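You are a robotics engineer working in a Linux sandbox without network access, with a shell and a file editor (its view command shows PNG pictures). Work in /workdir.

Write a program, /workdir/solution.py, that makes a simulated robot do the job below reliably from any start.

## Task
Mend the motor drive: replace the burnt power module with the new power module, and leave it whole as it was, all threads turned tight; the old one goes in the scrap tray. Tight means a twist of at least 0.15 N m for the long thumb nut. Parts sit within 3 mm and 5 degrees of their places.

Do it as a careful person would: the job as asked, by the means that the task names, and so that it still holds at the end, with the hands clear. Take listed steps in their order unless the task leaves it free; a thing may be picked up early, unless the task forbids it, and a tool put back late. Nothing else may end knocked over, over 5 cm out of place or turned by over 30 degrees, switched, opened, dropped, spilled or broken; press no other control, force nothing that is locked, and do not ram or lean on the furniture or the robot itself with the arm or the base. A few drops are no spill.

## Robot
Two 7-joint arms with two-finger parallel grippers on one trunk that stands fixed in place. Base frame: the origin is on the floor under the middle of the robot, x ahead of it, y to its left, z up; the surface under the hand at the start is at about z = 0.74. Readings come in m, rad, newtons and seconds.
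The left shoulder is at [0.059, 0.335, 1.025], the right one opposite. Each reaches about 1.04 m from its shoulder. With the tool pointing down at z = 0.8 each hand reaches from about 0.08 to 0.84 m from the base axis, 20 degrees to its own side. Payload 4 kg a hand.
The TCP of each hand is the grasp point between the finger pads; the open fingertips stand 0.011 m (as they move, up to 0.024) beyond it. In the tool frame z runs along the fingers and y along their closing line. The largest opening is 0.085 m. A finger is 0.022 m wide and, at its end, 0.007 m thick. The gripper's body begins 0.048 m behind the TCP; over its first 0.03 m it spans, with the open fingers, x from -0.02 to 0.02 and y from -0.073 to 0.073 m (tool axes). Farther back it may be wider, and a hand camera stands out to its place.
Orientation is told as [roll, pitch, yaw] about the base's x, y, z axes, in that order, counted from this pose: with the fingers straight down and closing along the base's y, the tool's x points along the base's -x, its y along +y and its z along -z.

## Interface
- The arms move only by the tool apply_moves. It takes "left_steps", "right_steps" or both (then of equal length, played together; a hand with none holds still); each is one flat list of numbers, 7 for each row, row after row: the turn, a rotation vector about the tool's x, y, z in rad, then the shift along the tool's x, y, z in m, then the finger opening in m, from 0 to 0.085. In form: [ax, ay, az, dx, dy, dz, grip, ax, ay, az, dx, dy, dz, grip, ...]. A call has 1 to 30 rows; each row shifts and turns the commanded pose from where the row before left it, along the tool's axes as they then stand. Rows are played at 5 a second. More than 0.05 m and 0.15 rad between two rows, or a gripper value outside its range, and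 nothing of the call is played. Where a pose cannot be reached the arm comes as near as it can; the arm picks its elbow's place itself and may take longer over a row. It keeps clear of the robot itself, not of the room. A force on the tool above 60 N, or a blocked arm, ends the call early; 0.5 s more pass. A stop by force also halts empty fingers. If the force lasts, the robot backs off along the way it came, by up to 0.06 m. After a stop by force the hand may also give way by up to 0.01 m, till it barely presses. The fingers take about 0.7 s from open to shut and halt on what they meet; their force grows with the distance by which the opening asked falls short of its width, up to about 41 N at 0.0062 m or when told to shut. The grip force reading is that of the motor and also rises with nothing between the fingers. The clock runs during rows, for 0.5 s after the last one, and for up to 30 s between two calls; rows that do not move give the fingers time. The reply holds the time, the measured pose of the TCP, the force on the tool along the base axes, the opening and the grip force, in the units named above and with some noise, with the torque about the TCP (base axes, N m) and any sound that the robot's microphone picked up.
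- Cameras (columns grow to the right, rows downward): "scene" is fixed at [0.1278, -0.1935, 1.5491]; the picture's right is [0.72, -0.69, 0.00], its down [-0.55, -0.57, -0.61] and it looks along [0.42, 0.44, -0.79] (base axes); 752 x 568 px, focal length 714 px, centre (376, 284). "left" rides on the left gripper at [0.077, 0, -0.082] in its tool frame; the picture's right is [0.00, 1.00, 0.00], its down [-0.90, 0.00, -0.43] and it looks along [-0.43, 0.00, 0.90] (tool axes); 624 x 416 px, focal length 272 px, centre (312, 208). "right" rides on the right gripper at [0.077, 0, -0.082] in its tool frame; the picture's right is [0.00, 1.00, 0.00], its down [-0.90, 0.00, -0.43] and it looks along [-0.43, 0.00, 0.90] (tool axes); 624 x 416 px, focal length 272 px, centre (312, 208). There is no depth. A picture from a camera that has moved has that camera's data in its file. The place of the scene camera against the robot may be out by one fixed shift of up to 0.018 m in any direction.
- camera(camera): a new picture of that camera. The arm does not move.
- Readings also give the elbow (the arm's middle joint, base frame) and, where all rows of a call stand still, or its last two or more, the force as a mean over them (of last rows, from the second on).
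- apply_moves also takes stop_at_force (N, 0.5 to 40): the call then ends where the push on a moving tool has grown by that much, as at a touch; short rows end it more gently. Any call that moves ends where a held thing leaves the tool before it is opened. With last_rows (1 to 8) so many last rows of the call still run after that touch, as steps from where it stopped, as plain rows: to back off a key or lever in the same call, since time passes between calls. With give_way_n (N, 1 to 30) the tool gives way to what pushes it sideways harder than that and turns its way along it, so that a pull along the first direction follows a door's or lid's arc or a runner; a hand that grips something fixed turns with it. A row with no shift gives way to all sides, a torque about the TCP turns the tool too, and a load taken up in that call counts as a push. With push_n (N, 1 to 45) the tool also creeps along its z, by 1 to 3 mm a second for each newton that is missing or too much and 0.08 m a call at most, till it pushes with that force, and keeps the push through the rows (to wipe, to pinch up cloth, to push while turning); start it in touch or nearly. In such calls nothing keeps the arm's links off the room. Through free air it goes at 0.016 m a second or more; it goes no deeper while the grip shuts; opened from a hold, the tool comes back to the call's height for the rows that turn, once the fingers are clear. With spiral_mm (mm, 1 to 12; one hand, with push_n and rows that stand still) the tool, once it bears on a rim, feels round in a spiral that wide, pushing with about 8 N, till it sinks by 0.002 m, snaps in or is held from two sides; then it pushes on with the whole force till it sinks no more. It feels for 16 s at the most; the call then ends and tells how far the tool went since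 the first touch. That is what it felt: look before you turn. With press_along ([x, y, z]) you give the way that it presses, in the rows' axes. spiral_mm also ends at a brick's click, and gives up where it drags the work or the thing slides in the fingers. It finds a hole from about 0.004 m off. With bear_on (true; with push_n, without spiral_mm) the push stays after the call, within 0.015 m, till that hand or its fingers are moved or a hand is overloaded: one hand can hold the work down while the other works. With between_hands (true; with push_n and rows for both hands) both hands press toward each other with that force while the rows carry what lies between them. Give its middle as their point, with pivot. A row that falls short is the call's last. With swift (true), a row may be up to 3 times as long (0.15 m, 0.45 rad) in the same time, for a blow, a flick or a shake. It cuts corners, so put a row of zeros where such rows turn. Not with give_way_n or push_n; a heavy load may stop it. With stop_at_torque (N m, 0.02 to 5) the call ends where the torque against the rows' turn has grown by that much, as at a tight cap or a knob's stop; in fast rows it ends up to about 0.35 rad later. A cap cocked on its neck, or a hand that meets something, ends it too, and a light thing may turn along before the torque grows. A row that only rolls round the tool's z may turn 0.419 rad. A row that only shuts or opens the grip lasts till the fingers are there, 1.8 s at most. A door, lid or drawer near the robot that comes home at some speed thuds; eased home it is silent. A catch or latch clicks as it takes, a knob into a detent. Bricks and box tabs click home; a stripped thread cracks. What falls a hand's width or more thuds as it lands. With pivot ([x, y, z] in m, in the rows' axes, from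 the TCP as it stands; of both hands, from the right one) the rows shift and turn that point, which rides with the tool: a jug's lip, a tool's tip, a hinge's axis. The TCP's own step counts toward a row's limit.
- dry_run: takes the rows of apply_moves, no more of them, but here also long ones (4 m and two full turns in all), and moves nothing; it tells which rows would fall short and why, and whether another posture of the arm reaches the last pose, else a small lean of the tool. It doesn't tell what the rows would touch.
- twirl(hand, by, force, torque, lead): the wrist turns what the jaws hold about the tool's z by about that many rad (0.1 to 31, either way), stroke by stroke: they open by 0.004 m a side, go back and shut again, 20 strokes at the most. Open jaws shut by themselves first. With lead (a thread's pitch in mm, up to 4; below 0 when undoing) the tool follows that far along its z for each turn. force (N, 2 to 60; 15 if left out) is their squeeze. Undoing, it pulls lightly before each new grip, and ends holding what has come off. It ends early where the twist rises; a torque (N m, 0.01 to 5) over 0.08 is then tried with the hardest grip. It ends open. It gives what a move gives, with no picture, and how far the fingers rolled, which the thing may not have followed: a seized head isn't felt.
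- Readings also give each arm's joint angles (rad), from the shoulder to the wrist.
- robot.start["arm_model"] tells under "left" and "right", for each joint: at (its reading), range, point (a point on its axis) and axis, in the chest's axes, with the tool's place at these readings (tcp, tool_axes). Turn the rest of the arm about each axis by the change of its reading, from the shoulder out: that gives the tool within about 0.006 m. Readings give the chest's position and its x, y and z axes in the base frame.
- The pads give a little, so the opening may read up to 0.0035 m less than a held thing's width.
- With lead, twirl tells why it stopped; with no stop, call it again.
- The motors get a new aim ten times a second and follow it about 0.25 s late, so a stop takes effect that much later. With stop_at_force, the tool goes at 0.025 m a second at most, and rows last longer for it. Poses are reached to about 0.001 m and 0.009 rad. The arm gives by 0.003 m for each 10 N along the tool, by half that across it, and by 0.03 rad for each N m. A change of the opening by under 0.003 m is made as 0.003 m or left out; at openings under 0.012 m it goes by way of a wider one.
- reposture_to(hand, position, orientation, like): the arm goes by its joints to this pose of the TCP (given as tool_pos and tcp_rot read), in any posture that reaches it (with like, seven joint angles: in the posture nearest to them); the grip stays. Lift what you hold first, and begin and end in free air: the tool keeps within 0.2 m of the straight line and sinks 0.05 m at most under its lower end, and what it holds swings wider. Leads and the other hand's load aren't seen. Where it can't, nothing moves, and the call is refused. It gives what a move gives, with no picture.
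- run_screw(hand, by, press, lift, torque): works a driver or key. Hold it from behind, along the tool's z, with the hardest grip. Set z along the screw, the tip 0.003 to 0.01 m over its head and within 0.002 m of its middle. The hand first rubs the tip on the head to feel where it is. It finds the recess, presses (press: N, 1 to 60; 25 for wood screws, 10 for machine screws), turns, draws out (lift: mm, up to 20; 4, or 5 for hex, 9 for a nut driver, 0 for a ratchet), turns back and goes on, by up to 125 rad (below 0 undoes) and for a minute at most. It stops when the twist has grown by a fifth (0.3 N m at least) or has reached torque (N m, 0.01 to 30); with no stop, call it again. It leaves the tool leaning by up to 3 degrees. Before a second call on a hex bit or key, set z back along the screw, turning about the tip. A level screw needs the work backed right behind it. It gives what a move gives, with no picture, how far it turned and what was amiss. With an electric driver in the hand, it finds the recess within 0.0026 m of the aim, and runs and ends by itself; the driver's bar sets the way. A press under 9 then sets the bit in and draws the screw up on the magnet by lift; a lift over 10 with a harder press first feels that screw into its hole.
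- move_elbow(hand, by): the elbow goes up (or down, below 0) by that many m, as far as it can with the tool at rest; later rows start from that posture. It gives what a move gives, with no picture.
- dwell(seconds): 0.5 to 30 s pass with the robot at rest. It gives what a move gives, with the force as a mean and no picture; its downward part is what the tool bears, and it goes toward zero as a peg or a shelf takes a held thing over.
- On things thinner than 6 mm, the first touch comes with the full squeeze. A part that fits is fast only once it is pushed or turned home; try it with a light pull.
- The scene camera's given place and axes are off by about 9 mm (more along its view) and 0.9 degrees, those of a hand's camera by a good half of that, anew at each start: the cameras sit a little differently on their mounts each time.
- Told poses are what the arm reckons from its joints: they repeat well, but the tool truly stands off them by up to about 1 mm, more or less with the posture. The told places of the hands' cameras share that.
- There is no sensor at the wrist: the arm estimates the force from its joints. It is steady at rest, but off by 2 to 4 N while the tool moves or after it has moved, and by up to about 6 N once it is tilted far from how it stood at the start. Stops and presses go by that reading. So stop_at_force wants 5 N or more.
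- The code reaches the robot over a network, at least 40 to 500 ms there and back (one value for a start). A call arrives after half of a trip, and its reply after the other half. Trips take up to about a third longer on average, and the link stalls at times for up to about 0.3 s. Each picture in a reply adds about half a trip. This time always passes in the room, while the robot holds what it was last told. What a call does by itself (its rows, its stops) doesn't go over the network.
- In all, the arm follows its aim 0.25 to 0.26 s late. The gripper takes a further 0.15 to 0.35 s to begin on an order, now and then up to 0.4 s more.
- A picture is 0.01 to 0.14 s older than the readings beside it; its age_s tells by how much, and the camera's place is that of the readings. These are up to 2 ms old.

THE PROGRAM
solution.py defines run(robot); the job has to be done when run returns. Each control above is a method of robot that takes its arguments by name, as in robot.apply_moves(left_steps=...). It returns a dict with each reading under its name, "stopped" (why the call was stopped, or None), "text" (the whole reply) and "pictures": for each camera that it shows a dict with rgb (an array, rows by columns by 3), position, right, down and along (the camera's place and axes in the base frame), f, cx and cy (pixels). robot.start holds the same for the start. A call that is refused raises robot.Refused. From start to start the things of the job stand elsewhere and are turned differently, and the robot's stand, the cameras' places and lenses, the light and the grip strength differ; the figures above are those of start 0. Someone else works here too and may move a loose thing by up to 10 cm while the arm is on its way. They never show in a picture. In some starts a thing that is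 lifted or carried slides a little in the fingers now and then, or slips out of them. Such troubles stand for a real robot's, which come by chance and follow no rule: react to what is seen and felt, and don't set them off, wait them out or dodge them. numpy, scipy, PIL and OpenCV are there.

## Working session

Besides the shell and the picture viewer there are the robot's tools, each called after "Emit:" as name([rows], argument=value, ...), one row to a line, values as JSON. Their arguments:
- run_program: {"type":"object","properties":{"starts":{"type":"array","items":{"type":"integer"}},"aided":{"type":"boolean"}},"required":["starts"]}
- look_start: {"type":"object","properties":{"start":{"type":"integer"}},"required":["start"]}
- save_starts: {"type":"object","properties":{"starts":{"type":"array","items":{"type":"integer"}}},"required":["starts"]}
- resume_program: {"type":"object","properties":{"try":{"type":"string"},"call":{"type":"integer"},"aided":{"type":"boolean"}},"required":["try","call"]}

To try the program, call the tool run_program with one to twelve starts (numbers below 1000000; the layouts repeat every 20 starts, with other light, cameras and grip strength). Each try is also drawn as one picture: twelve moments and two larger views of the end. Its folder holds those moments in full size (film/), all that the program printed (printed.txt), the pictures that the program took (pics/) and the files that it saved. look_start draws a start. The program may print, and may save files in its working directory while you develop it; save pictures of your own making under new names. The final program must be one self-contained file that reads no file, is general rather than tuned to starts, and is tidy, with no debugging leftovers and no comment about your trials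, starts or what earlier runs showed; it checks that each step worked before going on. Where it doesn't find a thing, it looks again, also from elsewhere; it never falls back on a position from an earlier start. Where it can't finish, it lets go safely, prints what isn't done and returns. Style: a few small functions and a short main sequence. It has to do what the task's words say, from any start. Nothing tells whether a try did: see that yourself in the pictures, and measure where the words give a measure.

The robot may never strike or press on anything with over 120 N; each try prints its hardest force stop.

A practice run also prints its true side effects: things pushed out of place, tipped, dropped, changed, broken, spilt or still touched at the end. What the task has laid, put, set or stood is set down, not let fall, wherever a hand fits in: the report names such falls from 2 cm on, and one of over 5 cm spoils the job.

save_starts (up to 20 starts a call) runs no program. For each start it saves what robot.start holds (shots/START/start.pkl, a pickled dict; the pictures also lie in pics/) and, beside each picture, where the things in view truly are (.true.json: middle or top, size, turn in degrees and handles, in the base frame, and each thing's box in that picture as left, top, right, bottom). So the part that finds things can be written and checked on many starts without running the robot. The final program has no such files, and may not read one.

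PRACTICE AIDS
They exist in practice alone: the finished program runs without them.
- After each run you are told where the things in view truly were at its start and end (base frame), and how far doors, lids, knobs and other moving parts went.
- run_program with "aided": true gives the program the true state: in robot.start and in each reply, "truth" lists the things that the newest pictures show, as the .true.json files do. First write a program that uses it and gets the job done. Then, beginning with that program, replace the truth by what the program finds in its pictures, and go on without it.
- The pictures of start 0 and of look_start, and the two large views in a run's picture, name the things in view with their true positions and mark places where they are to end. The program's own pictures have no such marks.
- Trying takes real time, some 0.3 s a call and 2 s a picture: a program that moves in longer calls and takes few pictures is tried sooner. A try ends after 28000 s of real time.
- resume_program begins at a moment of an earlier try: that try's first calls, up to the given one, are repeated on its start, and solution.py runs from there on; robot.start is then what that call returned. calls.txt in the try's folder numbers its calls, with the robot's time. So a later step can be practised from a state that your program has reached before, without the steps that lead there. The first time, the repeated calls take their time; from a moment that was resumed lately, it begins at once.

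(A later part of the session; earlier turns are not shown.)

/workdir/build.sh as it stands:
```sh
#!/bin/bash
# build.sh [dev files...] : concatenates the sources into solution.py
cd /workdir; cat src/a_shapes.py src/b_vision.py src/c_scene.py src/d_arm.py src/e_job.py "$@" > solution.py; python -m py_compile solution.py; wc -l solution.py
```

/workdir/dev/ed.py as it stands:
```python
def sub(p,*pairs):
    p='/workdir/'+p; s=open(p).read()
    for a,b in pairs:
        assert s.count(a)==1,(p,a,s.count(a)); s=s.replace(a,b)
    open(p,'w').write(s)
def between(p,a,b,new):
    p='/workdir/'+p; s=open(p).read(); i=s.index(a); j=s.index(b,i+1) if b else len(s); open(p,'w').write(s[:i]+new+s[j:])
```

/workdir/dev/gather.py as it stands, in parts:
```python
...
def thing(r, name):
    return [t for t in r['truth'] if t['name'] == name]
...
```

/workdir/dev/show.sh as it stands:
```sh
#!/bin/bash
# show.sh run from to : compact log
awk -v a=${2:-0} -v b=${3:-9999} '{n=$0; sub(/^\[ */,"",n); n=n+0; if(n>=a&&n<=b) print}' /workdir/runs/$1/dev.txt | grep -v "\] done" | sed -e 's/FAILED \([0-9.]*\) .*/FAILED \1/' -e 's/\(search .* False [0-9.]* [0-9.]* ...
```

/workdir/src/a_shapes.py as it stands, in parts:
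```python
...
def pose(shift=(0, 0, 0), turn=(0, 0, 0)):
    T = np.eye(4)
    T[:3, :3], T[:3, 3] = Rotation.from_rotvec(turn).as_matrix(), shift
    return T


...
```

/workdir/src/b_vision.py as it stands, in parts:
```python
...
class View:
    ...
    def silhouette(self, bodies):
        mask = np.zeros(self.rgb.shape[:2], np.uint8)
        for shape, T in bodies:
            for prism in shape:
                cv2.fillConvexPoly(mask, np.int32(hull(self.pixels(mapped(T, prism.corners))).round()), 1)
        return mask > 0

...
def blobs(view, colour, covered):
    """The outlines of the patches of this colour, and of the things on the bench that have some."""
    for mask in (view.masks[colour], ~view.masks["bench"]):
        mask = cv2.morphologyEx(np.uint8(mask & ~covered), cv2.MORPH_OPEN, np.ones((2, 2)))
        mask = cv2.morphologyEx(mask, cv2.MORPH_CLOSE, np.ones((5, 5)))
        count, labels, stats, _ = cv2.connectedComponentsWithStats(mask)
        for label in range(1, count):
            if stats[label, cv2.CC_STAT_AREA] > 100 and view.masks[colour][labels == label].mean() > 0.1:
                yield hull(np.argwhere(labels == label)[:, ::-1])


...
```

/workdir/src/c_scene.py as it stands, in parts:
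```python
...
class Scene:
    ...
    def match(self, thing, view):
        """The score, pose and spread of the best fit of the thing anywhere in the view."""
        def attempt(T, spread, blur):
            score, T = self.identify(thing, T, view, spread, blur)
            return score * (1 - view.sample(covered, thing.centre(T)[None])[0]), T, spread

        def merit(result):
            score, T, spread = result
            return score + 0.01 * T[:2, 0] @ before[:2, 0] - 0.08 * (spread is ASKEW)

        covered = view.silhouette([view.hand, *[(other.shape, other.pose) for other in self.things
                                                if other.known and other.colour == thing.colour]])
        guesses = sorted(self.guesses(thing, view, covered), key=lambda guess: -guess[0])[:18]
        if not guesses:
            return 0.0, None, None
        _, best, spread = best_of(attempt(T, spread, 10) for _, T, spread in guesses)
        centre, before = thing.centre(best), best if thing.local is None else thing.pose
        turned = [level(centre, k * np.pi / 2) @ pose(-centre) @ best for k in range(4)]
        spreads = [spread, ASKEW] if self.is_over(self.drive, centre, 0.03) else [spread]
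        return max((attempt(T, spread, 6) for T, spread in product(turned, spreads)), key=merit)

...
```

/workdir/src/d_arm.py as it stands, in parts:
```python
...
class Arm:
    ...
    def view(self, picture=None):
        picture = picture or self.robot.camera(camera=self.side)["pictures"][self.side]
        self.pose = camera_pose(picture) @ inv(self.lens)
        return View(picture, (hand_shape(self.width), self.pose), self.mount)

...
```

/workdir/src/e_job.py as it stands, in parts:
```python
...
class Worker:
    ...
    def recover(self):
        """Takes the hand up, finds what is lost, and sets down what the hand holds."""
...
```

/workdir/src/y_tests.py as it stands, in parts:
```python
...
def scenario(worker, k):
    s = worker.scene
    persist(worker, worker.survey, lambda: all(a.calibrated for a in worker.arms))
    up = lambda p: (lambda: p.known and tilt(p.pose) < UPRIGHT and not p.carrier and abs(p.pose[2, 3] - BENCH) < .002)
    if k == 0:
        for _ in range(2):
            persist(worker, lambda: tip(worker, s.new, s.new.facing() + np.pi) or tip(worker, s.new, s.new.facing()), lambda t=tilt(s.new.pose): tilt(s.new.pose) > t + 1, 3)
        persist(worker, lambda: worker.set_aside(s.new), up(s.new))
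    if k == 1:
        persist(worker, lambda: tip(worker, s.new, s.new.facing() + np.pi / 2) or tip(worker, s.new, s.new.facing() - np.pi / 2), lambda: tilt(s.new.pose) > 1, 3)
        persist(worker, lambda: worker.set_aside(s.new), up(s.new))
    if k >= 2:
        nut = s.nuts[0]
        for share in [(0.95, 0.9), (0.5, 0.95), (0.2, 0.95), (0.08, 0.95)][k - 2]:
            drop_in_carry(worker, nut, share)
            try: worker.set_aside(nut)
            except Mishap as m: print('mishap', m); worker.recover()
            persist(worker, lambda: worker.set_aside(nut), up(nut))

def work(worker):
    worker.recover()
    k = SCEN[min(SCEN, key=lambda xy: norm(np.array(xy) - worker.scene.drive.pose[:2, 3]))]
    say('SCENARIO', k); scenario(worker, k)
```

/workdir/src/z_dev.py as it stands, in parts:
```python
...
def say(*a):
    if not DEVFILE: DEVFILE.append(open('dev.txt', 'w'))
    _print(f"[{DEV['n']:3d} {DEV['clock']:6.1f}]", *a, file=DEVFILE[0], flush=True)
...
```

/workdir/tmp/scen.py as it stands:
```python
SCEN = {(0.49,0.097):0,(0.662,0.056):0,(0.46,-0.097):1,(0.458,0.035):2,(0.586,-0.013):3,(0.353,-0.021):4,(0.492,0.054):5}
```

```bash
cd /workdir && cd dev && python - <<'EOF'
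from ed import *
between('src/y_tests.py','def work(worker):',None,'''_work = work
def work(worker):
    worker.recover()
    key = min(SCEN, key=lambda xy: norm(np.array(xy) - worker.scene.drive.pose[:2, 3]))
    if norm(np.array(key) - worker.scene.drive.pose[:2, 3]) > 0.012: return _work(worker)
    say('SCENARIO', SCEN[key]); scenario(worker, SCEN[key])
''')
sub('src/y_tests.py',("[(0.95, 0.9), (0.5, 0.95), (0.2, 0.95), (0.08, 0.95)]","[(0.95,), (0.3,), (0.2,), (0.08,)]"))
EOF
cd .. && echo "SCEN = {(0.49,0.097):0,(0.662,0.056):0,(0.46,-0.097):1,(0.353,-0.021):4,(0.492,0.054):5}" > tmp/scen.py && ./build.sh src/z_dev.py src/y_tests.py tmp/scen.py && export OMP_NUM_THREADS=1 OPENBLAS_NUM_THREADS=1 && (M=mockA python dev/mock.py 15 > tmp/a.txt 2>&1 & M=mockB python dev/mock.py 9 > tmp/b.txt 2>&1; wait); cat tmp/a.txt tmp/b.txt; grep -h "MOCK" runs/mockA/dev.txt runs/mockB/dev.txt | grep -v "in bench"
```

```text
1244 solution.py
[12] Trying again: the motor drive is not where it was.
motor dr [0.662, 0.056, 0.764] y-119 t0 | scrap tr [0.539, 0.284, 0.742] y-80 t0 | new powe [0.662, 0.056, 0.764] y-119 t0 | burnt po [0.541, 0.284, 0.753] y10 t0 | module c [0.662, 0.056, 0.787] y-119 t0 | long thu [0.641, 0.017, 0.796] y-34 t0 | long thu [0.683, 0.095, 0.796] y5 t0 [np.float64(39.0), np.float64(39.0)]
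motor dr [0.612, 0.071, 0.764] y-122 t0 | scrap tr [0.424, 0.088, 0.742] y-101 t0 | new powe [0.612, 0.071, 0.764] y-122 t0 | burnt po [0.426, 0.088, 0.753] y169 t0 | module c [0.612, 0.071, 0.787] y-122 t0 | long thu [0.635, 0.108, 0.796] y-20 t0 | long thu [0.589, 0.034, 0.796] y63 t0 [np.float64(39.0), np.float64(39.0)]
```

```bash
cd /workdir && dev/show.sh mockA 0 30 170
```

```text
[ 0 0.0] search drv False 0.62 1.9s
[ 0 0.0] search scrap tray True 0.70 1.5s err [ 3.7 2.2 12. ] yaw 0.2(-80) tilt 0.0/0
[ 0 0.0] search new pm True 0.62 1.6s err [2.2 2.3 0.5] yaw 0.3(-98) tilt 0.0/0
[ 1 0.0] reposture_to right [0.42, -0.48, 1.0] [0.0, 0.0, 2.759] F [0, 0, 0] w 0.085 q [0. 0. 0. 0. 0. 0. 0.] 
[ 1 0.0] search drv True 0.39 1.2s err [ 15.2 -42.1 -0. ] yaw 90.3(-119) tilt 0.0/0
[ 2 0.0] reposture_to left [0.42, 0.48, 1.0] [0.0, 0.0, -2.759] F [0, 0, 0] w 0.085 q [0. 0. 0. 0. 0. 0. 0.] 
[ 2 0.0] STEP recover []
[ 2 0.0] STEP recover []
[ 12 11.8] f drv FAILED 0.19
[ 12 11.8] PRINT Trying again: the drv is not where it was.
[ 12 11.8] STEP recover []
[ 14 12.4] reposture_to right [0.42, -0.48, 1.0] [0.0, 0.0, 2.759] F [0, 0, 0] w 0.085 q [0. 0. 0. 0. 0. 0. 0.] 
[ 16 15.4] search drv True 0.62 1.2s err [-3.4 -2.2 0. ] yaw 0.2(-119) tilt 0.0/0
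[ 18 15.8] reposture_to left [0.42, 0.48, 1.0] [0.0, 0.0, -2.759] F [0, 0, 0] w 0.085 q [0. 0. 0. 0. 0. 0. 0.] 
[ 28 27.8] f drv 0.69 err [0. 0. 0.] yaw -0.1(-119) tilt 0.0/0
[ 28 27.8] f drv 0.70 err [ 0. -0.1 0. ] yaw -0.1(-119) tilt 0.0/0
[ 28 27.8] f drv 0.68 err [ 0. -0.1 0. ] yaw -0.1(-119) tilt 0.0/0
[ 28 27.8] f drv 0.65 err [-0. 0. 0.] yaw -0.1(-119) tilt 0.0/0
[ 30 31.0] mount [-4.1 3.1 -1.8] [ 0.6 0.2 -0.1]
```

```bash
cd /workdir && cd dev && python - <<'EOF'
from ed import *
sub('src/c_scene.py',('''        covered = view.silhouette([view.hand, *[(other.shape, other.pose) for other in self.things
                                                if other.known and other.colour == thing.colour]])
''','''        covered = view.silhouette([(other.shape, other.pose) for other in self.things
                                   if other.known and other.colour == thing.colour])
'''))
sub('src/b_vision.py',('''    for mask in (view.masks[colour], ~view.masks["bench"]):
''','''    covered = covered | view.silhouette([view.hand])
    for mask in (view.masks[colour], ~view.masks["bench"]):
'''))
EOF
cd .. && echo "SCEN = {(0.49,0.097):0,(0.662,0.056):0,(0.46,-0.097):1,(0.353,-0.021):4,(0.492,0.054):5}" > tmp/scen.py && sed -i 's/^    worker.recover()\n    key/XX/' src/y_tests.py && python - <<'EOF'
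s=open('/workdir/src/y_tests.py').read()
s=s.replace('''    worker.recover()
    key = min(SCEN, key=lambda xy: norm(np.array(xy) - worker.scene.drive.pose[:2, 3]))
    if norm(np.array(key) - worker.scene.drive.pose[:2, 3]) > 0.012: return _work(worker)
''','''    at = [t['centre'][:2] for t in worker.arm.robot.start.get('truth', []) if t['name'] == 'motor drive base']
    key = min(SCEN, key=lambda xy: norm(np.array(xy) - at[0])) if at else None
    if not at or norm(np.array(key) - at[0]) > 0.003: return _work(worker)
    worker.recover()
''')
open('/workdir/src/y_tests.py','w').write(s)
EOF
./build.sh src/z_dev.py src/y_tests.py tmp/scen.py && export OMP_NUM_THREADS=1 OPENBLAS_NUM_THREADS=1 && (M=mockA python dev/mock.py 15 > tmp/a.txt 2>&1 & M=mockB python dev/mock.py 2 > tmp/b.txt 2>&1; wait); cat tmp/a.txt tmp/b.txt; grep -h "MOCK" runs/mockA/dev.txt runs/mockB/dev.txt | grep -v "in bench"
```

```text
1246 solution.py
[139] Not done: scrap the burnt module.
[139] Not done: put in the new module.
[139] Not done: put back the cooler and tighten its nuts.
motor dr [0.662, 0.056, 0.764] y-119 t0 | scrap tr [0.539, 0.284, 0.742] y-80 t0 | new powe [0.49, 0.05, 0.749] y-48 t0 | burnt po [0.662, 0.056, 0.764] y-119 t0 | module c [0.662, 0.056, 0.787] y-119 t0 | long thu [0.683, 0.094, 0.796] y-119 t0 | long thu [0.641, 0.018, 0.796] y-119 t0 [39.0, 39.0]
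[51] mishap the thumb nut slipped out of the fingers
[77] Not done: scrap the burnt module.
[77] Not done: put in the new module.
[77] Not done: put back the cooler and tighten its nuts.
motor dr [0.492, 0.054, 0.764] y-99 t0 | scrap tr [0.465, 0.264, 0.742] y-102 t0 | new powe [0.477, -0.08, 0.749] y-78 t0 | burnt po [0.492, 0.054, 0.764] y-99 t0 | module c [0.492, 0.054, 0.787] y-99 t0 | long thu [0.37, 0.08, 0.757] y57 t0 | long thu [0.485, 0.011, 0.796] y-99 t0 [None, 39.0]
[ 49  220.2] MOCK fall long thumb nut 0.025073099920291386
```

Emit:
run_program(starts=[14,15,16,19,2,21,26,27,28,29,32,33], aided=true)

```text
start 14: the program ran to its end; ended at 424 s after 314 calls; force stops 0; side effects: none; picture: runs/015_start14/film.png
truly, at the start (base frame, m): motor drive base middle [0.49, 0.097, 0.764], turned -57.0 degrees; new power module middle [0.595, -0.154, 0.749], turned -85.0 degrees; module cooler middle [0.49, 0.097, 0.788], turned -57.0 degrees; long thumb nut middle [0.466, 0.134, 0.796], turned -57.0 degrees; long thumb nut middle [0.514, 0.06, 0.796], turned -57.0 degrees; burnt power module middle [0.49, 0.097, 0.764], turned -57.0 degrees; scrap top [0.724, 0.209, 0.744], turned -79.0 degrees; yellow patch lead middle [0.564, -0.362, 0.743]; yellow patch plug middle [0.673, -0.338, 0.746], turned -90.0 degrees; radio module middle [0.63, 0.425, 0.749], turned -90.0 degrees; yellow patch plug middle [0.673, -0.386, 0.746], turned -90.0 degrees; scrap tray middle [0.724, 0.209, 0.754], turned -79.0 degrees; four-pole plug middle [0.625, 0.485, 0.751], turned -90.0 degrees; clip-in fan middle [0.7, 0.415, 0.749], turned -90.0 degrees; red patch lead middle [0.564, -0.466, 0.743]; red patch plug middle [0.673, -0.442, 0.746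], turned -90.0 degrees
truly, at the end (base frame, m): motor drive base middle [0.49, 0.097, 0.764], turned -57.0 degrees; new power module middle [0.54, -0.083, 0.769], turned -62.0 degrees; module cooler middle [0.49, 0.097, 0.788], turned -57.0 degrees; long thumb nut middle [0.466, 0.134, 0.796], turned -57.0 degrees; long thumb nut middle [0.514, 0.06, 0.796], turned -57.0 degrees; burnt power module middle [0.49, 0.097, 0.764], turned -57.0 degrees; scrap top [0.724, 0.209, 0.744], turned -79.0 degrees; red patch lead middle [0.564, -0.466, 0.743]; yellow patch lead middle [0.564, -0.362, 0.743]; four-pole plug middle [0.625, 0.485, 0.751], turned -90.0 degrees; radio module middle [0.63, 0.425, 0.749], turned -90.0 degrees; red patch plug middle [0.673, -0.49, 0.746], turned -90.0 degrees; red patch plug middle [0.673, -0.442, 0.746], turned -90.0 degrees; green patch plug middle [0.673, -0.544, 0.746], turned -90.0 degrees; yellow patch plug middle [0.673, -0.386, 0.746], turned -90.0 degrees; three-pole plug middle [0.69, 0.485, 0.751], turned -90.0 degrees
[92] mishap the new power module does not go into its place
[115] mishap the new power module does not go into its place
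[138] mishap the new power module does not go into its place
[314] Not done: scrap the burnt module.
[314] Not done: put in the new module.
[314] Not done: put back the cooler and tighten its nuts.

start 15: the program ran to its end; ended at 242 s after 139 calls; force stops 0; side effects: none; picture: runs/015_start15/film.png
truly, at the start (base frame, m): motor drive base middle [0.662, 0.056, 0.764], turned -119.0 degrees; new power module middle [0.584, -0.067, 0.749], turned -98.0 degrees; module cooler middle [0.662, 0.056, 0.788], turned -119.0 degrees; long thumb nut middle [0.684, 0.094, 0.796], turned -119.0 degrees; long thumb nut middle [0.641, 0.017, 0.796], turned -119.0 degrees; burnt power module middle [0.662, 0.056, 0.764], turned -119.0 degrees; scrap top [0.539, 0.284, 0.744], turned -80.0 degrees; scrap tray middle [0.539, 0.284, 0.754], turned -80.0 degrees; radio module middle [0.581, 0.475, 0.749], turned -90.0 degrees; clip-in fan middle [0.651, 0.465, 0.749], turned -90.0 degrees; four-pole plug middle [0.576, 0.535, 0.751], turned -90.0 degrees; yellow patch lead middle [0.513, -0.312, 0.743]; yellow patch plug middle [0.622, -0.288, 0.746], turned -90.0 degrees; three-pole plug middle [0.641, 0.535, 0.751], turned -90.0 degrees; yellow patch plug middle [0.622, -0.336, 0.746], turned -90.0 degrees; stub antenna middle [0.696, 0.557, 0.772], turned 90.0 degrees
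truly, at the end (base frame, m): motor drive base middle [0.662, 0.056, 0.764], turned -119.0 degrees; new power module middle [0.489, 0.081, 0.749], turned -46.0 degrees; module cooler middle [0.662, 0.056, 0.788], turned -119.0 degrees; long thumb nut middle [0.684, 0.094, 0.796], turned -119.0 degrees; long thumb nut middle [0.641, 0.017, 0.796], turned -119.0 degrees; burnt power module middle [0.662, 0.056, 0.764], turned -119.0 degrees; scrap top [0.539, 0.284, 0.744], turned -80.0 degrees; red patch lead middle [0.513, -0.416, 0.743]; radio module middle [0.581, 0.475, 0.749], turned -90.0 degrees; four-pole plug middle [0.576, 0.535, 0.751], turned -90.0 degrees; yellow patch lead middle [0.513, -0.312, 0.743]; red patch plug middle [0.622, -0.44, 0.746], turned -90.0 degrees; red patch plug middle [0.622, -0.392, 0.746], turned -90.0 degrees; three-pole plug middle [0.641, 0.535, 0.751], turned -90.0 degrees; clip-in fan middle [0.651, 0.465, 0.749], turned -90.0 degrees; scrap tray middle [0.539, 0.284, 0.754], turned -80.0 degrees
[139] Not done: scrap the burnt module.
[139] Not done: put in the new module.
[139] Not done: put back the cooler and tighten its nuts.

start 16: the program ran to its end; ended at 187 s after 87 calls; force stops 0; side effects: none; picture: runs/015_start16/film.png
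truly, at the start (base frame, m): motor drive base middle [0.46, -0.097, 0.764], turned -59.0 degrees; new power module middle [0.547, -0.293, 0.749], turned -85.0 degrees; module cooler middle [0.46, -0.097, 0.788], turned -59.0 degrees; long thumb nut middle [0.438, -0.059, 0.796], turned -59.0 degrees; long thumb nut middle [0.483, -0.135, 0.796], turned -59.0 degrees; burnt power module middle [0.46, -0.097, 0.764], turned -59.0 degrees; scrap top [0.483, 0.1, 0.744], turned -95.0 degrees; scrap tray middle [0.483, 0.1, 0.754], turned -95.0 degrees; yellow patch lead middle [0.464, -0.462, 0.743]; yellow patch plug middle [0.573, -0.438, 0.746], turned -90.0 degrees; yellow patch plug middle [0.573, -0.486, 0.746], turned -90.0 degrees; radio module middle [0.53, 0.325, 0.749], turned -90.0 degrees; red patch plug middle [0.573, -0.542, 0.746], turned -90.0 degrees; red patch lead middle [0.464, -0.566, 0.743]; clip-in fan middle [0.6, 0.315, 0.749], turned -90.0 degrees; four-pole plug middle [0.525, 0.385, 0.751], turned -90.0 degrees
truly, at the end (base frame, m): motor drive base middle [0.46, -0.097, 0.764], turned -59.0 degrees; new power module middle [0.359, -0.21, 0.749], turned -157.0 degrees; module cooler middle [0.46, -0.097, 0.788], turned -59.0 degrees; long thumb nut middle [0.438, -0.059, 0.796], turned -59.0 degrees; long thumb nut middle [0.483, -0.135, 0.796], turned -59.0 degrees; burnt power module middle [0.46, -0.097, 0.764], turned -59.0 degrees; scrap top [0.483, 0.1, 0.744], turned -95.0 degrees; yellow patch lead middle [0.464, -0.462, 0.743]; red patch lead middle [0.464, -0.566, 0.743]; four-pole plug middle [0.525, 0.385, 0.751], turned -90.0 degrees; node chassis middle [0.55, 0.51, 0.761], turned -90.0 degrees; yellow patch plug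 middle [0.573, -0.486, 0.746], turned -90.0 degrees; yellow patch plug middle [0.573, -0.438, 0.746], turned -90.0 degrees; red patch plug middle [0.573, -0.542, 0.746], turned -90.0 degrees; red patch plug middle [0.573, -0.59, 0.746], turned -90.0 degrees; radio module middle [0.53, 0.325, 0.749], turned -90.0 degrees
[87] Not done: scrap the burnt module.
[87] Not done: put in the new module.
[87] Not done: put back the cooler and tighten its nuts.

start 19: the program ran to its end; ended at 641 s after 239 calls; force stops 0; side effects: none; picture: runs/015_start19/film.png
truly, at the start (base frame, m): motor drive base middle [0.353, -0.021, 0.764], turned -114.0 degrees; new power module middle [0.336, -0.197, 0.749], turned -103.0 degrees; module cooler middle [0.353, -0.021, 0.788], turned -114.0 degrees; long thumb nut middle [0.371, 0.019, 0.796], turned -114.0 degrees; long thumb nut middle [0.336, -0.061, 0.796], turned -114.0 degrees; scrap top [0.591, 0.028, 0.744], turned -100.0 degrees; clip-in fan middle [0.55, 0.365, 0.749], turned -90.0 degrees; radio module middle [0.48, 0.375, 0.749], turned -90.0 degrees; scrap tray middle [0.591, 0.028, 0.754], turned -100.0 degrees; four-pole plug middle [0.475, 0.435, 0.751], turned -90.0 degrees; three-pole plug middle [0.54, 0.435, 0.751], turned -90.0 degrees; stub antenna middle [0.595, 0.457, 0.772], turned 90.0 degrees; yellow patch plug middle [0.523, -0.388, 0.746], turned -90.0 degrees; yellow patch lead middle [0.414, -0.412, 0.743]; yellow patch plug middle [0.523, -0.436, 0.746], turned -90.0 degrees; brass thumb nut middle [0.595, 0.495, 0.755], turned 90.0 degrees
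truly, at the end (base frame, m): motor drive base middle [0.352, -0.019, 0.764], turned -112.0 degrees; new power module middle [0.336, -0.197, 0.749], turned -103.0 degrees; module cooler middle [0.352, -0.019, 0.788], turned -112.0 degrees; long thumb nut middle [0.475, -0.079, 0.752], turned -147.0 degrees; long thumb nut middle [0.336, -0.06, 0.796], turned -112.0 degrees; burnt power module middle [0.352, -0.019, 0.764], turned -112.0 degrees; scrap top [0.591, 0.028, 0.744], turned -100.0 degrees; four-pole plug middle [0.475, 0.435, 0.751], turned -90.0 degrees; red patch lead middle [0.414, -0.516, 0.743]; yellow patch lead middle [0.414, -0.412, 0.743]; red patch plug middle [0.523, -0.492, 0.746], turned -90.0 degrees; yellow patch plug middle [0.523, -0.436, 0.746], turned -90.0 degrees; radio module middle [0.48, 0.375, 0.749], turned -90.0 degrees; red patch plug middle [0.523, -0.54, 0.746], turned -90.0 degrees; node chassis middle [0.5, 0.56, 0.761], turned -90.0 degrees; three-pole plug middle [0.54, 0.435, 0.751], turned -90.0 degrees
[51] mishap the thumb nut slipped out of the fingers
[239] Not done: scrap the burnt module.
[239] Not done: put in the new module.
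[239] Not done: put back the cooler and tighten its nuts.

start 2: the program ran to its end; ended at 337 s after 77 calls; force stops 0; side effects: none; picture: runs/015_start2/film.png
truly, at the start (base frame, m): motor drive base middle [0.492, 0.054, 0.764], turned -99.0 degrees; new power module middle [0.477, -0.08, 0.749], turned -78.0 degrees; module cooler middle [0.492, 0.054, 0.788], turned -99.0 degrees; long thumb nut middle [0.499, 0.097, 0.796], turned -99.0 degrees; long thumb nut middle [0.485, 0.011, 0.796], turned -99.0 degrees; scrap top [0.465, 0.264, 0.744], turned -102.0 degrees; scrap tray middle [0.465, 0.264, 0.754], turned -102.0 degrees; radio module middle [0.48, 0.475, 0.749], turned -90.0 degrees; clip-in fan middle [0.55, 0.465, 0.749], turned -90.0 degrees; four-pole plug middle [0.475, 0.535, 0.751], turned -90.0 degrees; three-pole plug middle [0.54, 0.535, 0.751], turned -90.0 degrees; yellow patch plug middle [0.523, -0.288, 0.746], turned -90.0 degrees; yellow patch lead middle [0.413, -0.312, 0.743]; stub antenna middle [0.595, 0.557, 0.772], turned 90.0 degrees; yellow patch plug middle [0.523, -0.336, 0.746], turned -90.0 degrees; motor drive leaflet middle [0.795, 0.045, 0.873], turned -86.0 degrees
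truly, at the end (base frame, m): motor drive base middle [0.491, 0.055, 0.764], turned -98.0 degrees; new power module middle [0.477, -0.08, 0.749], turned -78.0 degrees; module cooler middle [0.491, 0.055, 0.788], turned -98.0 degrees; long thumb nut middle [0.37, 0.05, 0.757], turned -105.0 degrees; long thumb nut middle [0.484, 0.012, 0.796], turned -98.0 degrees; burnt power module middle [0.491, 0.055, 0.764], turned -98.0 degrees; scrap top [0.465, 0.264, 0.744], turned -102.0 degrees; radio module middle [0.48, 0.475, 0.749], turned -90.0 degrees; four-pole plug middle [0.475, 0.535, 0.751], turned -90.0 degrees; red patch lead middle [0.414, -0.416, 0.743]; green patch plug middle [0.523, -0.494, 0.746], turned -90.0 degrees; red patch plug middle [0.523, -0.44, 0.746], turned -90.0 degrees; three-pole plug middle [0.54, 0.535, 0.751], turned -90.0 degrees; clip-in fan middle [0.55, 0.465, 0.749], turned -90.0 degrees; red patch plug middle [0.523, -0.392, 0.746], turned -90.0 degrees; stub antenna middle [0.595, 0.557, 0.772], turned 90.0 degrees
[51] mishap the thumb nut slipped out of the fingers
[77] Not done: scrap the burnt module.
[77] Not done: put in the new module.
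[77] Not done: put back the cooler and tighten its nuts.

start 21: the program ran to its end; ended at 1199 s after 363 calls; force stops 0; side effects: none; picture: runs/015_start21/film.png
truly, at the start (base frame, m): motor drive base middle [0.643, -0.081, 0.764], turned -142.0 degrees; new power module middle [0.498, -0.183, 0.749], turned -85.0 degrees; module cooler middle [0.643, -0.081, 0.788], turned -142.0 degrees; long thumb nut middle [0.677, -0.054, 0.796], turned -142.0 degrees; long thumb nut middle [0.608, -0.109, 0.796], turned -142.0 degrees; burnt power module middle [0.643, -0.081, 0.764], turned -142.0 degrees; scrap top [0.383, 0.062, 0.744], turned 166.0 degrees; scrap tray middle [0.383, 0.062, 0.754], turned 166.0 degrees; yellow patch lead middle [0.464, -0.412, 0.743]; yellow patch plug middle [0.573, -0.388, 0.746], turned -90.0 degrees; yellow patch plug middle [0.573, -0.436, 0.746], turned -90.0 degrees; red patch lead middle [0.464, -0.516, 0.743]; red patch plug middle [0.573, -0.492, 0.746], turned -90.0 degrees; radio module middle [0.53, 0.375, 0.749], turned -90.0 degrees; clip-in fan middle [0.6, 0.365, 0.749], turned -90.0 degrees; red patch plug middle [0.573, -0.54, 0.746], turned -90.0 degrees
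truly, at the end (base frame, m): motor drive base middle [0.642, -0.08, 0.764], turned -142.0 degrees; new power module middle [0.642, -0.08, 0.764], turned -142.0 degrees; module cooler middle [0.643, -0.08, 0.788], turned -142.0 degrees; long thumb nut middle [0.608, -0.107, 0.797], turned 141.0 degrees; burnt power module middle [0.381, 0.062, 0.753], turned -105.0 degrees; scrap top [0.383, 0.062, 0.744], turned 166.0 degrees; red patch lead middle [0.464, -0.516, 0.743]; yellow patch lead middle [0.464, -0.412, 0.743]; red patch plug middle [0.573, -0.492, 0.746], turned -90.0 degrees; yellow patch plug middle [0.573, -0.436, 0.746], turned -90.0 degrees; red patch plug middle [0.573, -0.54, 0.746], turned -90.0 degrees; yellow patch plug middle [0.573, -0.388, 0.746], turned -90.0 degrees; green patch plug middle [0.573, -0.594, 0.746], turned -90.0 degrees

start 26: the program ran to its end; ended at 1296 s after 371 calls; force stops 0; side effects: none; picture: runs/015_start26/film.png
truly, at the start (base frame, m): motor drive base middle [0.414, -0.033, 0.764], turned -42.0 degrees; new power module middle [0.454, -0.172, 0.749], turned -65.0 degrees; module cooler middle [0.414, -0.033, 0.788], turned -42.0 degrees; long thumb nut middle [0.381, -0.003, 0.796], turned -42.0 degrees; long thumb nut middle [0.447, -0.062, 0.796], turned -42.0 degrees; burnt power module middle [0.414, -0.033, 0.764], turned -42.0 degrees; scrap top [0.503, 0.17, 0.744], turned -79.0 degrees; scrap tray middle [0.503, 0.17, 0.754], turned -79.0 degrees; yellow patch lead middle [0.464, -0.362, 0.743]; yellow patch plug middle [0.573, -0.338, 0.746], turned -90.0 degrees; yellow patch plug middle [0.573, -0.386, 0.746], turned -90.0 degrees; radio module middle [0.53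, 0.425, 0.749], turned -90.0 degrees; clip-in fan middle [0.6, 0.415, 0.749], turned -90.0 degrees; red patch plug middle [0.573, -0.442, 0.746], turned -90.0 degrees; red patch lead middle [0.464, -0.466, 0.743]; four-pole plug middle [0.525, 0.485, 0.751], turned -90.0 degrees
truly, at the end (base frame, m): motor drive base middle [0.414, -0.031, 0.764], turned -43.0 degrees; new power module middle [0.414, -0.031, 0.764], turned -43.0 degrees; module cooler middle [0.414, -0.032, 0.788], turned -43.0 degrees; long thumb nut middle [0.382, -0.001, 0.797], turned -155.0 degrees; long thumb nut middle [0.446, -0.061, 0.796], turned 179.0 degrees; burnt power module middle [0.502, 0.17, 0.753], turned 11.0 degrees; scrap top [0.503, 0.17, 0.744], turned -79.0 degrees; red patch lead middle [0.464, -0.466, 0.743]; four-pole plug middle [0.525, 0.485, 0.751], turned -90.0 degrees; radio module middle [0.53, 0.425, 0.749], turned -90.0 degrees; yellow patch lead middle [0.464, -0.362, 0.743]; red patch plug middle [0.573, -0.49, 0.746], turned -90.0 degrees; red patch plug middle [0.573, -0.442, 0.746], turned -90.0 degrees; green patch plug middle [0.573, -0.544, 0.746], turned -90.0 degrees; three-pole plug middle [0.59, 0.485, 0.751], turned -90.0 degrees; yellow patch plug middle [0.573, -0.386, 0.746], turned -90.0 degrees

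start 27: the program ran to its end; ended at 1404 s after 417 calls; force stops 0; side effects: none; picture: runs/015_start27/film.png
truly, at the start (base frame, m): motor drive base middle [0.516, 0.028, 0.764], turned -41.0 degrees; new power module middle [0.631, -0.123, 0.749], turned -66.0 degrees; module cooler middle [0.516, 0.028, 0.788], turned -41.0 degrees; long thumb nut middle [0.483, 0.058, 0.796], turned -41.0 degrees; long thumb nut middle [0.549, -0.001, 0.796], turned -41.0 degrees; burnt power module middle [0.516, 0.028, 0.764], turned -41.0 degrees; scrap top [0.536, 0.252, 0.744], turned -86.0 degrees; scrap tray middle [0.536, 0.252, 0.754], turned -86.0 degrees; radio module middle [0.53, 0.475, 0.749], turned -90.0 degrees; clip-in fan middle [0.6, 0.465, 0.749], turned -90.0 degrees; yellow patch lead middle [0.463, -0.312, 0.743]; yellow patch plug middle [0.573, -0.288, 0.746], turned -90.0 degrees; four-pole plug middle [0.525, 0.535, 0.751], turned -90.0 degrees; yellow patch plug middle [0.573, -0.336, 0.746], turned -90.0 degrees; three-pole plug middle [0.59, 0.535, 0.751], turned -90.0 degrees; motor drive leaflet middle [0.866, 0.106, 0.873], turned -87.0 degrees
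truly, at the end (base frame, m): motor drive base middle [0.515, 0.028, 0.764], turned -43.0 degrees; new power module middle [0.515, 0.028, 0.764], turned -42.0 degrees; module cooler middle [0.516, 0.027, 0.788], turned -43.0 degrees; long thumb nut middle [0.483, 0.057, 0.797], turned -70.0 degrees; long thumb nut middle [0.548, -0.002, 0.796], turned -92.0 degrees; burnt power module middle [0.535, 0.252, 0.753], turned 4.0 degrees; scrap top [0.536, 0.252, 0.744], turned -86.0 degrees; red patch lead middle [0.464, -0.416, 0.743]; radio module middle [0.53, 0.475, 0.749], turned -90.0 degrees; four-pole plug middle [0.525, 0.535, 0.751], turned -90.0 degrees; green patch plug middle [0.573, -0.494, 0.746], turned -90.0 degrees; red patch plug middle [0.573, -0.44, 0.746], turned -90.0 degrees; red patch plug middle [0.573, -0.392, 0.746], turned -90.0 degrees; three-pole plug middle [0.59, 0.535, 0.751], turned -90.0 degrees; clip-in fan middle [0.6, 0.465, 0.749], turned -90.0 degrees; yellow patch lead middle [0.463, -0.312, 0.743]

start 28: the program ran to its end; ended at 1262 s after 347 calls; force stops 0; side effects: none; picture: runs/015_start28/film.png
truly, at the start (base frame, m): motor drive base middle [0.6, -0.106, 0.764], turned -141.0 degrees; new power module middle [0.487, -0.253, 0.749], turned -100.0 degrees; module cooler middle [0.6, -0.106, 0.788], turned -141.0 degrees; long thumb nut middle [0.634, -0.079, 0.796], turned -141.0 degrees; long thumb nut middle [0.566, -0.134, 0.796], turned -141.0 degrees; burnt power module middle [0.6, -0.106, 0.764], turned -141.0 degrees; scrap top [0.454, 0.112, 0.744], turned -57.0 degrees; scrap tray middle [0.454, 0.112, 0.754], turned -57.0 degrees; yellow patch plug middle [0.573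, -0.438, 0.746], turned -90.0 degrees; yellow patch lead middle [0.464, -0.462, 0.743]; radio module middle [0.53, 0.325, 0.749], turned -90.0 degrees; yellow patch plug middle [0.573, -0.486, 0.746], turned -90.0 degrees; clip-in fan middle [0.6, 0.315, 0.749], turned -90.0 degrees; four-pole plug middle [0.525, 0.385, 0.751], turned -90.0 degrees; red patch plug middle [0.573, -0.542, 0.746], turned -90.0 degrees; three-pole plug middle [0.59, 0.385, 0.751], turned -90.0 degrees
truly, at the end (base frame, m): motor drive base middle [0.599, -0.105, 0.764], turned -141.0 degrees; new power module middle [0.6, -0.105, 0.764], turned -141.0 degrees; module cooler middle [0.598, -0.105, 0.788], turned -141.0 degrees; long thumb nut middle [0.633, -0.077, 0.797], turned 139.0 degrees; long thumb nut middle [0.565, -0.132, 0.796], turned 166.0 degrees; burnt power module middle [0.453, 0.112, 0.753], turned -148.0 degrees; scrap top [0.454, 0.112, 0.744], turned -57.0 degrees; yellow patch lead middle [0.464, -0.462, 0.743]; red patch lead middle [0.464, -0.566, 0.743]; four-pole plug middle [0.525, 0.385, 0.751], turned -90.0 degrees; node chassis middle [0.55, 0.51, 0.761], turned -90.0 degrees; yellow patch plug middle [0.573, -0.486, 0.746], turned -90.0 degrees; yellow patch plug middle [0.573, -0.438, 0.746], turned -90.0 degrees; red patch plug middle [0.573, -0.542, 0.746], turned -90.0 degrees; red patch plug middle [0.573, -0.59, 0.746], turned -90.0 degrees; radio module middle [0.53, 0.325, 0.749], turned -90.0 degrees

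start 29: the program ran to its end; ended at 1384 s after 408 calls; force stops 0; side effects: none; picture: runs/015_start29/film.png
truly, at the start (base frame, m): motor drive base middle [0.612, 0.071, 0.764], turned -122.0 degrees; new power module middle [0.486, -0.085, 0.749], turned -84.0 degrees; module cooler middle [0.612, 0.071, 0.788], turned -122.0 degrees; long thumb nut middle [0.635, 0.108, 0.796], turned -122.0 degrees; long thumb nut middle [0.588, 0.034, 0.796], turned -122.0 degrees; burnt power module middle [0.612, 0.071, 0.764], turned -122.0 degrees; scrap top [0.424, 0.088, 0.744], turned -101.0 degrees; yellow patch plug middle [0.572, -0.238, 0.746], turned -90.0 degrees; yellow patch lead middle [0.463, -0.262, 0.743]; yellow patch plug middle [0.572, -0.286, 0.746], turned -90.0 degrees; red patch plug middle [0.572, -0.342, 0.746], turned -90.0 degrees; scrap tray middle [0.424, 0.088, 0.754], turned -101.0 degrees; red patch lead middle [0.463, -0.366, 0.743]; red patch plug middle [0.572, -0.39, 0.746], turned -90.0 degrees; green patch plug middle [0.573, -0.444, 0.746], turned -90.0 degrees; motor drive leaflet middle [0.849, 0.102, 0.873], turned -102.0 degrees
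truly, at the end (base frame, m): motor drive base middle [0.61, 0.071, 0.764], turned -123.0 degrees; module cooler middle [0.611, 0.071, 0.788], turned -123.0 degrees; long thumb nut middle [0.587, 0.034, 0.797], turned -168.0 degrees; long thumb nut middle [0.634, 0.108, 0.796], turned -36.0 degrees; burnt power module middle [0.423, 0.088, 0.753], turned 169.0 degrees; scrap top [0.424, 0.088, 0.744], turned -101.0 degrees; radio module middle [0.531, 0.525, 0.749], turned -90.0 degrees; red patch lead middle [0.463, -0.366, 0.743]; four-pole plug middle [0.526, 0.585, 0.751], turned -90.0 degrees; green patch plug middle [0.573, -0.444, 0.746], turned -90.0 degrees; red patch plug middle [0.572, -0.39, 0.746], turned -90.0 degrees; clip-in fan middle [0.601, 0.515, 0.749], turned -90.0 degrees; three-pole plug middle [0.591, 0.585, 0.751], turned -90.0 degrees; red patch plug middle [0.572, -0.342, 0.746], turned -90.0 degrees; yellow patch lead middle [0.463, -0.262, 0.743]; stub antenna middle [0.646, 0.607, 0.772], turned 90.0 degrees
[223] Trying again: the thumb nut is not where it was.

start 32: the program ran to its end; ended at 641 s after 132 calls; force stops 0; side effects: none; picture: runs/015_start32/film.png
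truly, at the start (base frame, m): motor drive base middle [0.501, 0.121, 0.764], turned -103.0 degrees; new power module middle [0.56, -0.036, 0.749], turned -76.0 degrees; module cooler middle [0.501, 0.121, 0.788], turned -103.0 degrees; long thumb nut middle [0.511, 0.164, 0.796], turned -103.0 degrees; long thumb nut middle [0.491, 0.079, 0.796], turned -103.0 degrees; burnt power module middle [0.501, 0.121, 0.764], turned -103.0 degrees; scrap top [0.699, 0.251, 0.744], turned -69.0 degrees; yellow patch lead middle [0.563, -0.312, 0.743]; radio module middle [0.631, 0.475, 0.749], turned -90.0 degrees; yellow patch plug middle [0.672, -0.288, 0.746], turned -90.0 degrees; scrap tray middle [0.699, 0.251, 0.754], turned -69.0 degrees; four-pole plug middle [0.626, 0.535, 0.751], turned -90.0 degrees; yellow patch plug middle [0.672, -0.336, 0.746], turned -90.0 degrees; clip-in fan middle [0.701, 0.465, 0.749], turned -90.0 degrees
truly, at the end (base frame, m): motor drive base middle [0.499, 0.122, 0.764], turned -104.0 degrees; new power module middle [0.56, -0.036, 0.749], turned -76.0 degrees; module cooler middle [0.5, 0.329, 0.754], turned 89.0 degrees; long thumb nut middle [0.439, -0.02, 0.757], turned -126.0 degrees; long thumb nut middle [0.478, -0.099, 0.757], turned -129.0 degrees; burnt power module middle [0.56, 0.123, 0.759], turned -9.0 degrees; scrap top [0.699, 0.251, 0.744], turned -69.0 degrees; red patch lead middle [0.563, -0.416, 0.743]; radio module middle [0.631, 0.475, 0.749], turned -90.0 degrees; four-pole plug middle [0.626, 0.535, 0.751], turned -90.0 degrees; yellow patch lead middle [0.563, -0.312, 0.743]; red patch plug middle [0.672, -0.44, 0.746], turned -90.0 degrees; red patch plug middle [0.672, -0.392, 0.746], turned -90.0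 degrees; three-pole plug middle [0.691, 0.535, 0.751], turned -90.0 degrees; clip-in fan middle [0.701, 0.465, 0.749], turned -90.0 degrees; yellow patch plug middle [0.672, -0.336, 0.746], turned -90.0 degrees
[118] Trying again: the left arm was stopped.
[119] Trying again: the burnt power module slipped out of the fingers.
[127] Trying again: the burnt power module is not where it was.
[130] Stopped: there is no way to move the burnt power module.
[132] Not done: scrap the burnt module.
[132] Not done: put in the new module.
[132] Not done: put back the cooler and tighten its nuts.

start 33: the program ran to its end; ended at 1288 s after 354 calls; force stops 0; side effects: none; picture: runs/015_start33/film.png
truly, at the start (base frame, m): motor drive base middle [0.539, -0.026, 0.764], turned -88.0 degrees; new power module middle [0.457, -0.189, 0.749], turned -89.0 degrees; module cooler middle [0.539, -0.026, 0.788], turned -88.0 degrees; long thumb nut middle [0.537, 0.018, 0.796], turned -88.0 degrees; long thumb nut middle [0.54, -0.07, 0.796], turned -88.0 degrees; burnt power module middle [0.539, -0.026, 0.764], turned -88.0 degrees; scrap top [0.356, 0.033, 0.744], turned 97.0 degrees; yellow patch plug middle [0.523, -0.388, 0.746], turned -90.0 degrees; yellow patch lead middle [0.414, -0.412, 0.743]; yellow patch plug middle [0.523, -0.436, 0.746], turned -90.0 degrees; scrap tray middle [0.356, 0.033, 0.754], turned 97.0 degrees; red patch plug middle [0.523, -0.492, 0.746], turned -90.0 degrees; red patch lead middle [0.414, -0.516, 0.743]; red patch plug middle [0.523, -0.54, 0.746], turned -90.0 degrees; radio module middle [0.48, 0.375, 0.749], turned -90.0 degrees; clip-in fan middle [0.55, 0.365, 0.749], turned -90.0 degrees
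truly, at the end (base frame, m): motor drive base middle [0.536, -0.028, 0.764], turned -86.0 degrees; module cooler middle [0.536, -0.028, 0.788], turned -86.0 degrees; long thumb nut middle [0.533, 0.016, 0.797], turned -20.0 degrees; long thumb nut middle [0.54, -0.072, 0.796], turned 178.0 degrees; burnt power module middle [0.355, 0.033, 0.753], turned -173.0 degrees; scrap top [0.356, 0.033, 0.744], turned 97.0 degrees; four-pole plug middle [0.475, 0.435, 0.751], turned -90.0 degrees; red patch lead middle [0.414, -0.516, 0.743]; yellow patch lead middle [0.414, -0.412, 0.743]; red patch plug middle [0.523, -0.492, 0.746], turned -90.0 degrees; yellow patch plug middle [0.523, -0.436, 0.746], turned -90.0 degrees; radio module middle [0.48, 0.375, 0.749], turned -90.0 degrees; red patch plug middle [0.523, -0.54, 0.746], turned -90.0 degrees; node chassis middle [0.5, 0.56, 0.761], turned -90.0 degrees; three-pole plug middle [0.54, 0.435, 0.751], turned -90.0 degrees; yellow patch plug middle [0.523, -0.388, 0.746], turned -90.0 degrees
[134] Trying again: the new power module is not where it was.
```

```bash
cd /workdir; dev/show.sh 015_start32 104 132 230; echo; dev/show.sh 015_start19 52 100 170
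```

```text
[105 581.7] f cooler 0.62 err [-0.3 0.7 0. ] yaw 0.5(89) tilt 0.0/0
[105 581.7] STEP install ['burnt pm', 'scrap tray']
[109 591.2] f drv 0.63 err [ 0.9 0.6 -0. ] yaw 0.7(-104) tilt 0.0/0
[111 593.3] f drv 0.59 err [ 1.1 0.7 -0. ] yaw 0.7(-104) tilt 0.0/0
[113 596.1] f drv 0.53 err [ 1. 0.5 -0. ] yaw 0.7(-104) tilt 0.0/0
[117 601.6] f burnt pm 0.58 err [1.2 0.9 0.7] yaw -0.0(-103) tilt 0.1/0 held [ 0.3 -0.1 -26.6] lean -0.1
[118 604.1] am left [0.5696, 0.1667, 0.8264] [-0.004, 0.0, 2.096] F [-0.6, 0.6, -2.0] w 0.0148 q [ 0.3 0.8 0. 1.5 -0. 0.9 0.7] stopped in row 6 (left hand): the held thing left the tool; the commanded pose is now the measured one 
[118 604.1] PRINT Trying again: the left arm was stopped.
[118 604.1] STEP recover []
[119 605.7] PRINT Trying again: the burnt pm slipped out of the fingers.
[119 605.7] STEP recover []
[122 609.2] seat burnt pm 0.28 (0.28) err [-60. -0.5 5.2] yaw -94.3(-9) tilt 0.0/23
[122 609.2] search burnt pm True 0.62 4.1s err [-63.2 -0.8 -13. ] yaw -94.4(-9) tilt 0.0/23 PERCHED
[122 609.2] STEP install ['burnt pm', 'scrap tray']
[125 618.6] f burnt pm 0.58 err [-59.2 2.3 -14.8] yaw -94.4(-9) tilt 0.0/23
[127 620.5] f burnt pm FAILED 0.00
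[127 620.5] PRINT Trying again: the burnt pm is not where it was.
[127 620.5] STEP recover []
[130 625.3] seat burnt pm 0.33 (0.33) err [-60. -0.5 5.2] yaw -94.3(-9) tilt 0.0/23
[130 625.3] search burnt pm True 0.60 4.1s err [-61.7 0.7 -14.2] yaw -94.1(-9) tilt 0.0/23 PERCHED
[130 625.3] STEP install ['burnt pm', 'scrap tray']
[130 625.3] STEP set_aside ['burnt pm']
[130 625.3] PRINT Stopped: there is no way to move the burnt pm.
[132 640.6] reposture_to left [0.4197, 0.4802, 1.0001] [0.002, 0.0, -2.761] F [0.0, 1.1, -1.3] w 0.0569 q [-0.5 0.2 -0.1 1.7 0. 1.2 -0. ] 
[132 640.6] PRINT Not done: scrap the burnt module.
[132 640.6] PRINT Not done: put in the new module.
[132 640.6] PRINT Not done: put back the cooler and tighten its nuts.
[132 640.6] END cpu 46.809752807

[ 55 320.4] seat thumb nut 0.00 (0.00) err [-66.4 11.8 41.3] tilt 0.0/180
[ 55 320.4] search thumb nut True 0.54 2.0s err [ 0.2 0.5 -0.1] tilt 180.0/180
[ 55 320.4] STEP set_aside ['thumb nut']
[ 57 356.9] reposture_to left [0.4199, 0.4804, 1.0] [0.002, 0.0, -2.759] F [-2.2, -1.4, 1.6] w 0.0199 q [-0.5 0.2 -0.1 1.7 0. 1.2 -0. ] 
[ 60 362.3] f thumb nut 0.55 err [ 0.5 0.1 -0.1] tilt 180.0/180
[ 62 364.5] f thumb nut 0.55 err [ 0.6 0.2 -0.1] tilt 180.0/180
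[ 64 367.8] f thumb nut 0.51 err [ 0.5 0.2 -0.1] tilt 180.0/180
[ 68 372.9] f thumb nut 0.50 err [0.6 0.4 0.1] tilt 179.9/180 held [-1. -0.1 8.1] lean 0.5
[ 70 375.8] f thumb nut 0.52 err [-0. -0.3 -0.2] tilt 179.8/180 held [-0.7 -0.1 7.6] lean 0.5
[ 72 378.0] f thumb nut 0.51 err [ 0.5 0.5 -0.3] tilt 179.8/180 held [-0.7 -0.1 7.4] lean 0.5
[ 73 381.4] am right [0.4687, -0.0695, 0.7663] [0.002, 0.009, -3.094] F [-0.8, 0.7, 1.2] w 0.0243 q [ 0.4 0.8 -0.3 1.7 0.4 0.7 -0.8] stopped in row 9 (right hand): force 
[ 74 381.4] f thumb nut 0.52 err [-0.1 -0.4 0.1] tilt 179.8/180 held [-0.7 -0.1 7.5] lean 0.5
[ 79 388.2] seat thumb nut 0.00 (0.00) err [32.6 80.8 2.3] tilt 0.0/0
[ 79 388.2] search thumb nut True 0.58 1.7s err [ 0.1 -0.2 -0.1] tilt 180.0/180
[ 79 388.2] STEP set_aside ['thumb nut']
[ 82 399.2] f thumb nut 0.59 err [ 0.1 -0.3 -0.1] tilt 180.0/180
[ 84 401.5] f thumb nut 0.61 err [ 0.2 -0.1 -0.1] tilt 180.0/180
[ 86 404.7] f thumb nut 0.56 err [-0. -0.4 -0.1] tilt 180.0/180
[ 90 409.7] f thumb nut 0.53 err [0.1 0.3 0.1] tilt 179.7/180 held [-0.8 -0.1 7.4] lean 0.3
[ 92 413.1] f thumb nut 0.50 err [ 0.5 0.4 -0.1] tilt 179.9/180 held [-0.8 -0.1 7.5] lean 0.3
[ 94 415.2] f thumb nut 0.50 err [-0.1 -0.3 0. ] tilt 179.9/180 held [-0.9 -0.1 7.6] lean 0.3
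[ 95 418.4] am right [0.4691, -0.0699, 0.7662] [0.002, 0.005, 2.667] F [0.2, 0.5, 0.8] w 0.0232 q [ 0.5 0.8 -0.2 1.7 0.2 0.7 -1.2] stopped in row 8 (right hand): force as
[ 96 418.4] f thumb nut 0.51 err [ 0.2 -0.5 -0.1] tilt 179.9/180 held [-0.8 -0.1 7.4] lean 0.3
```

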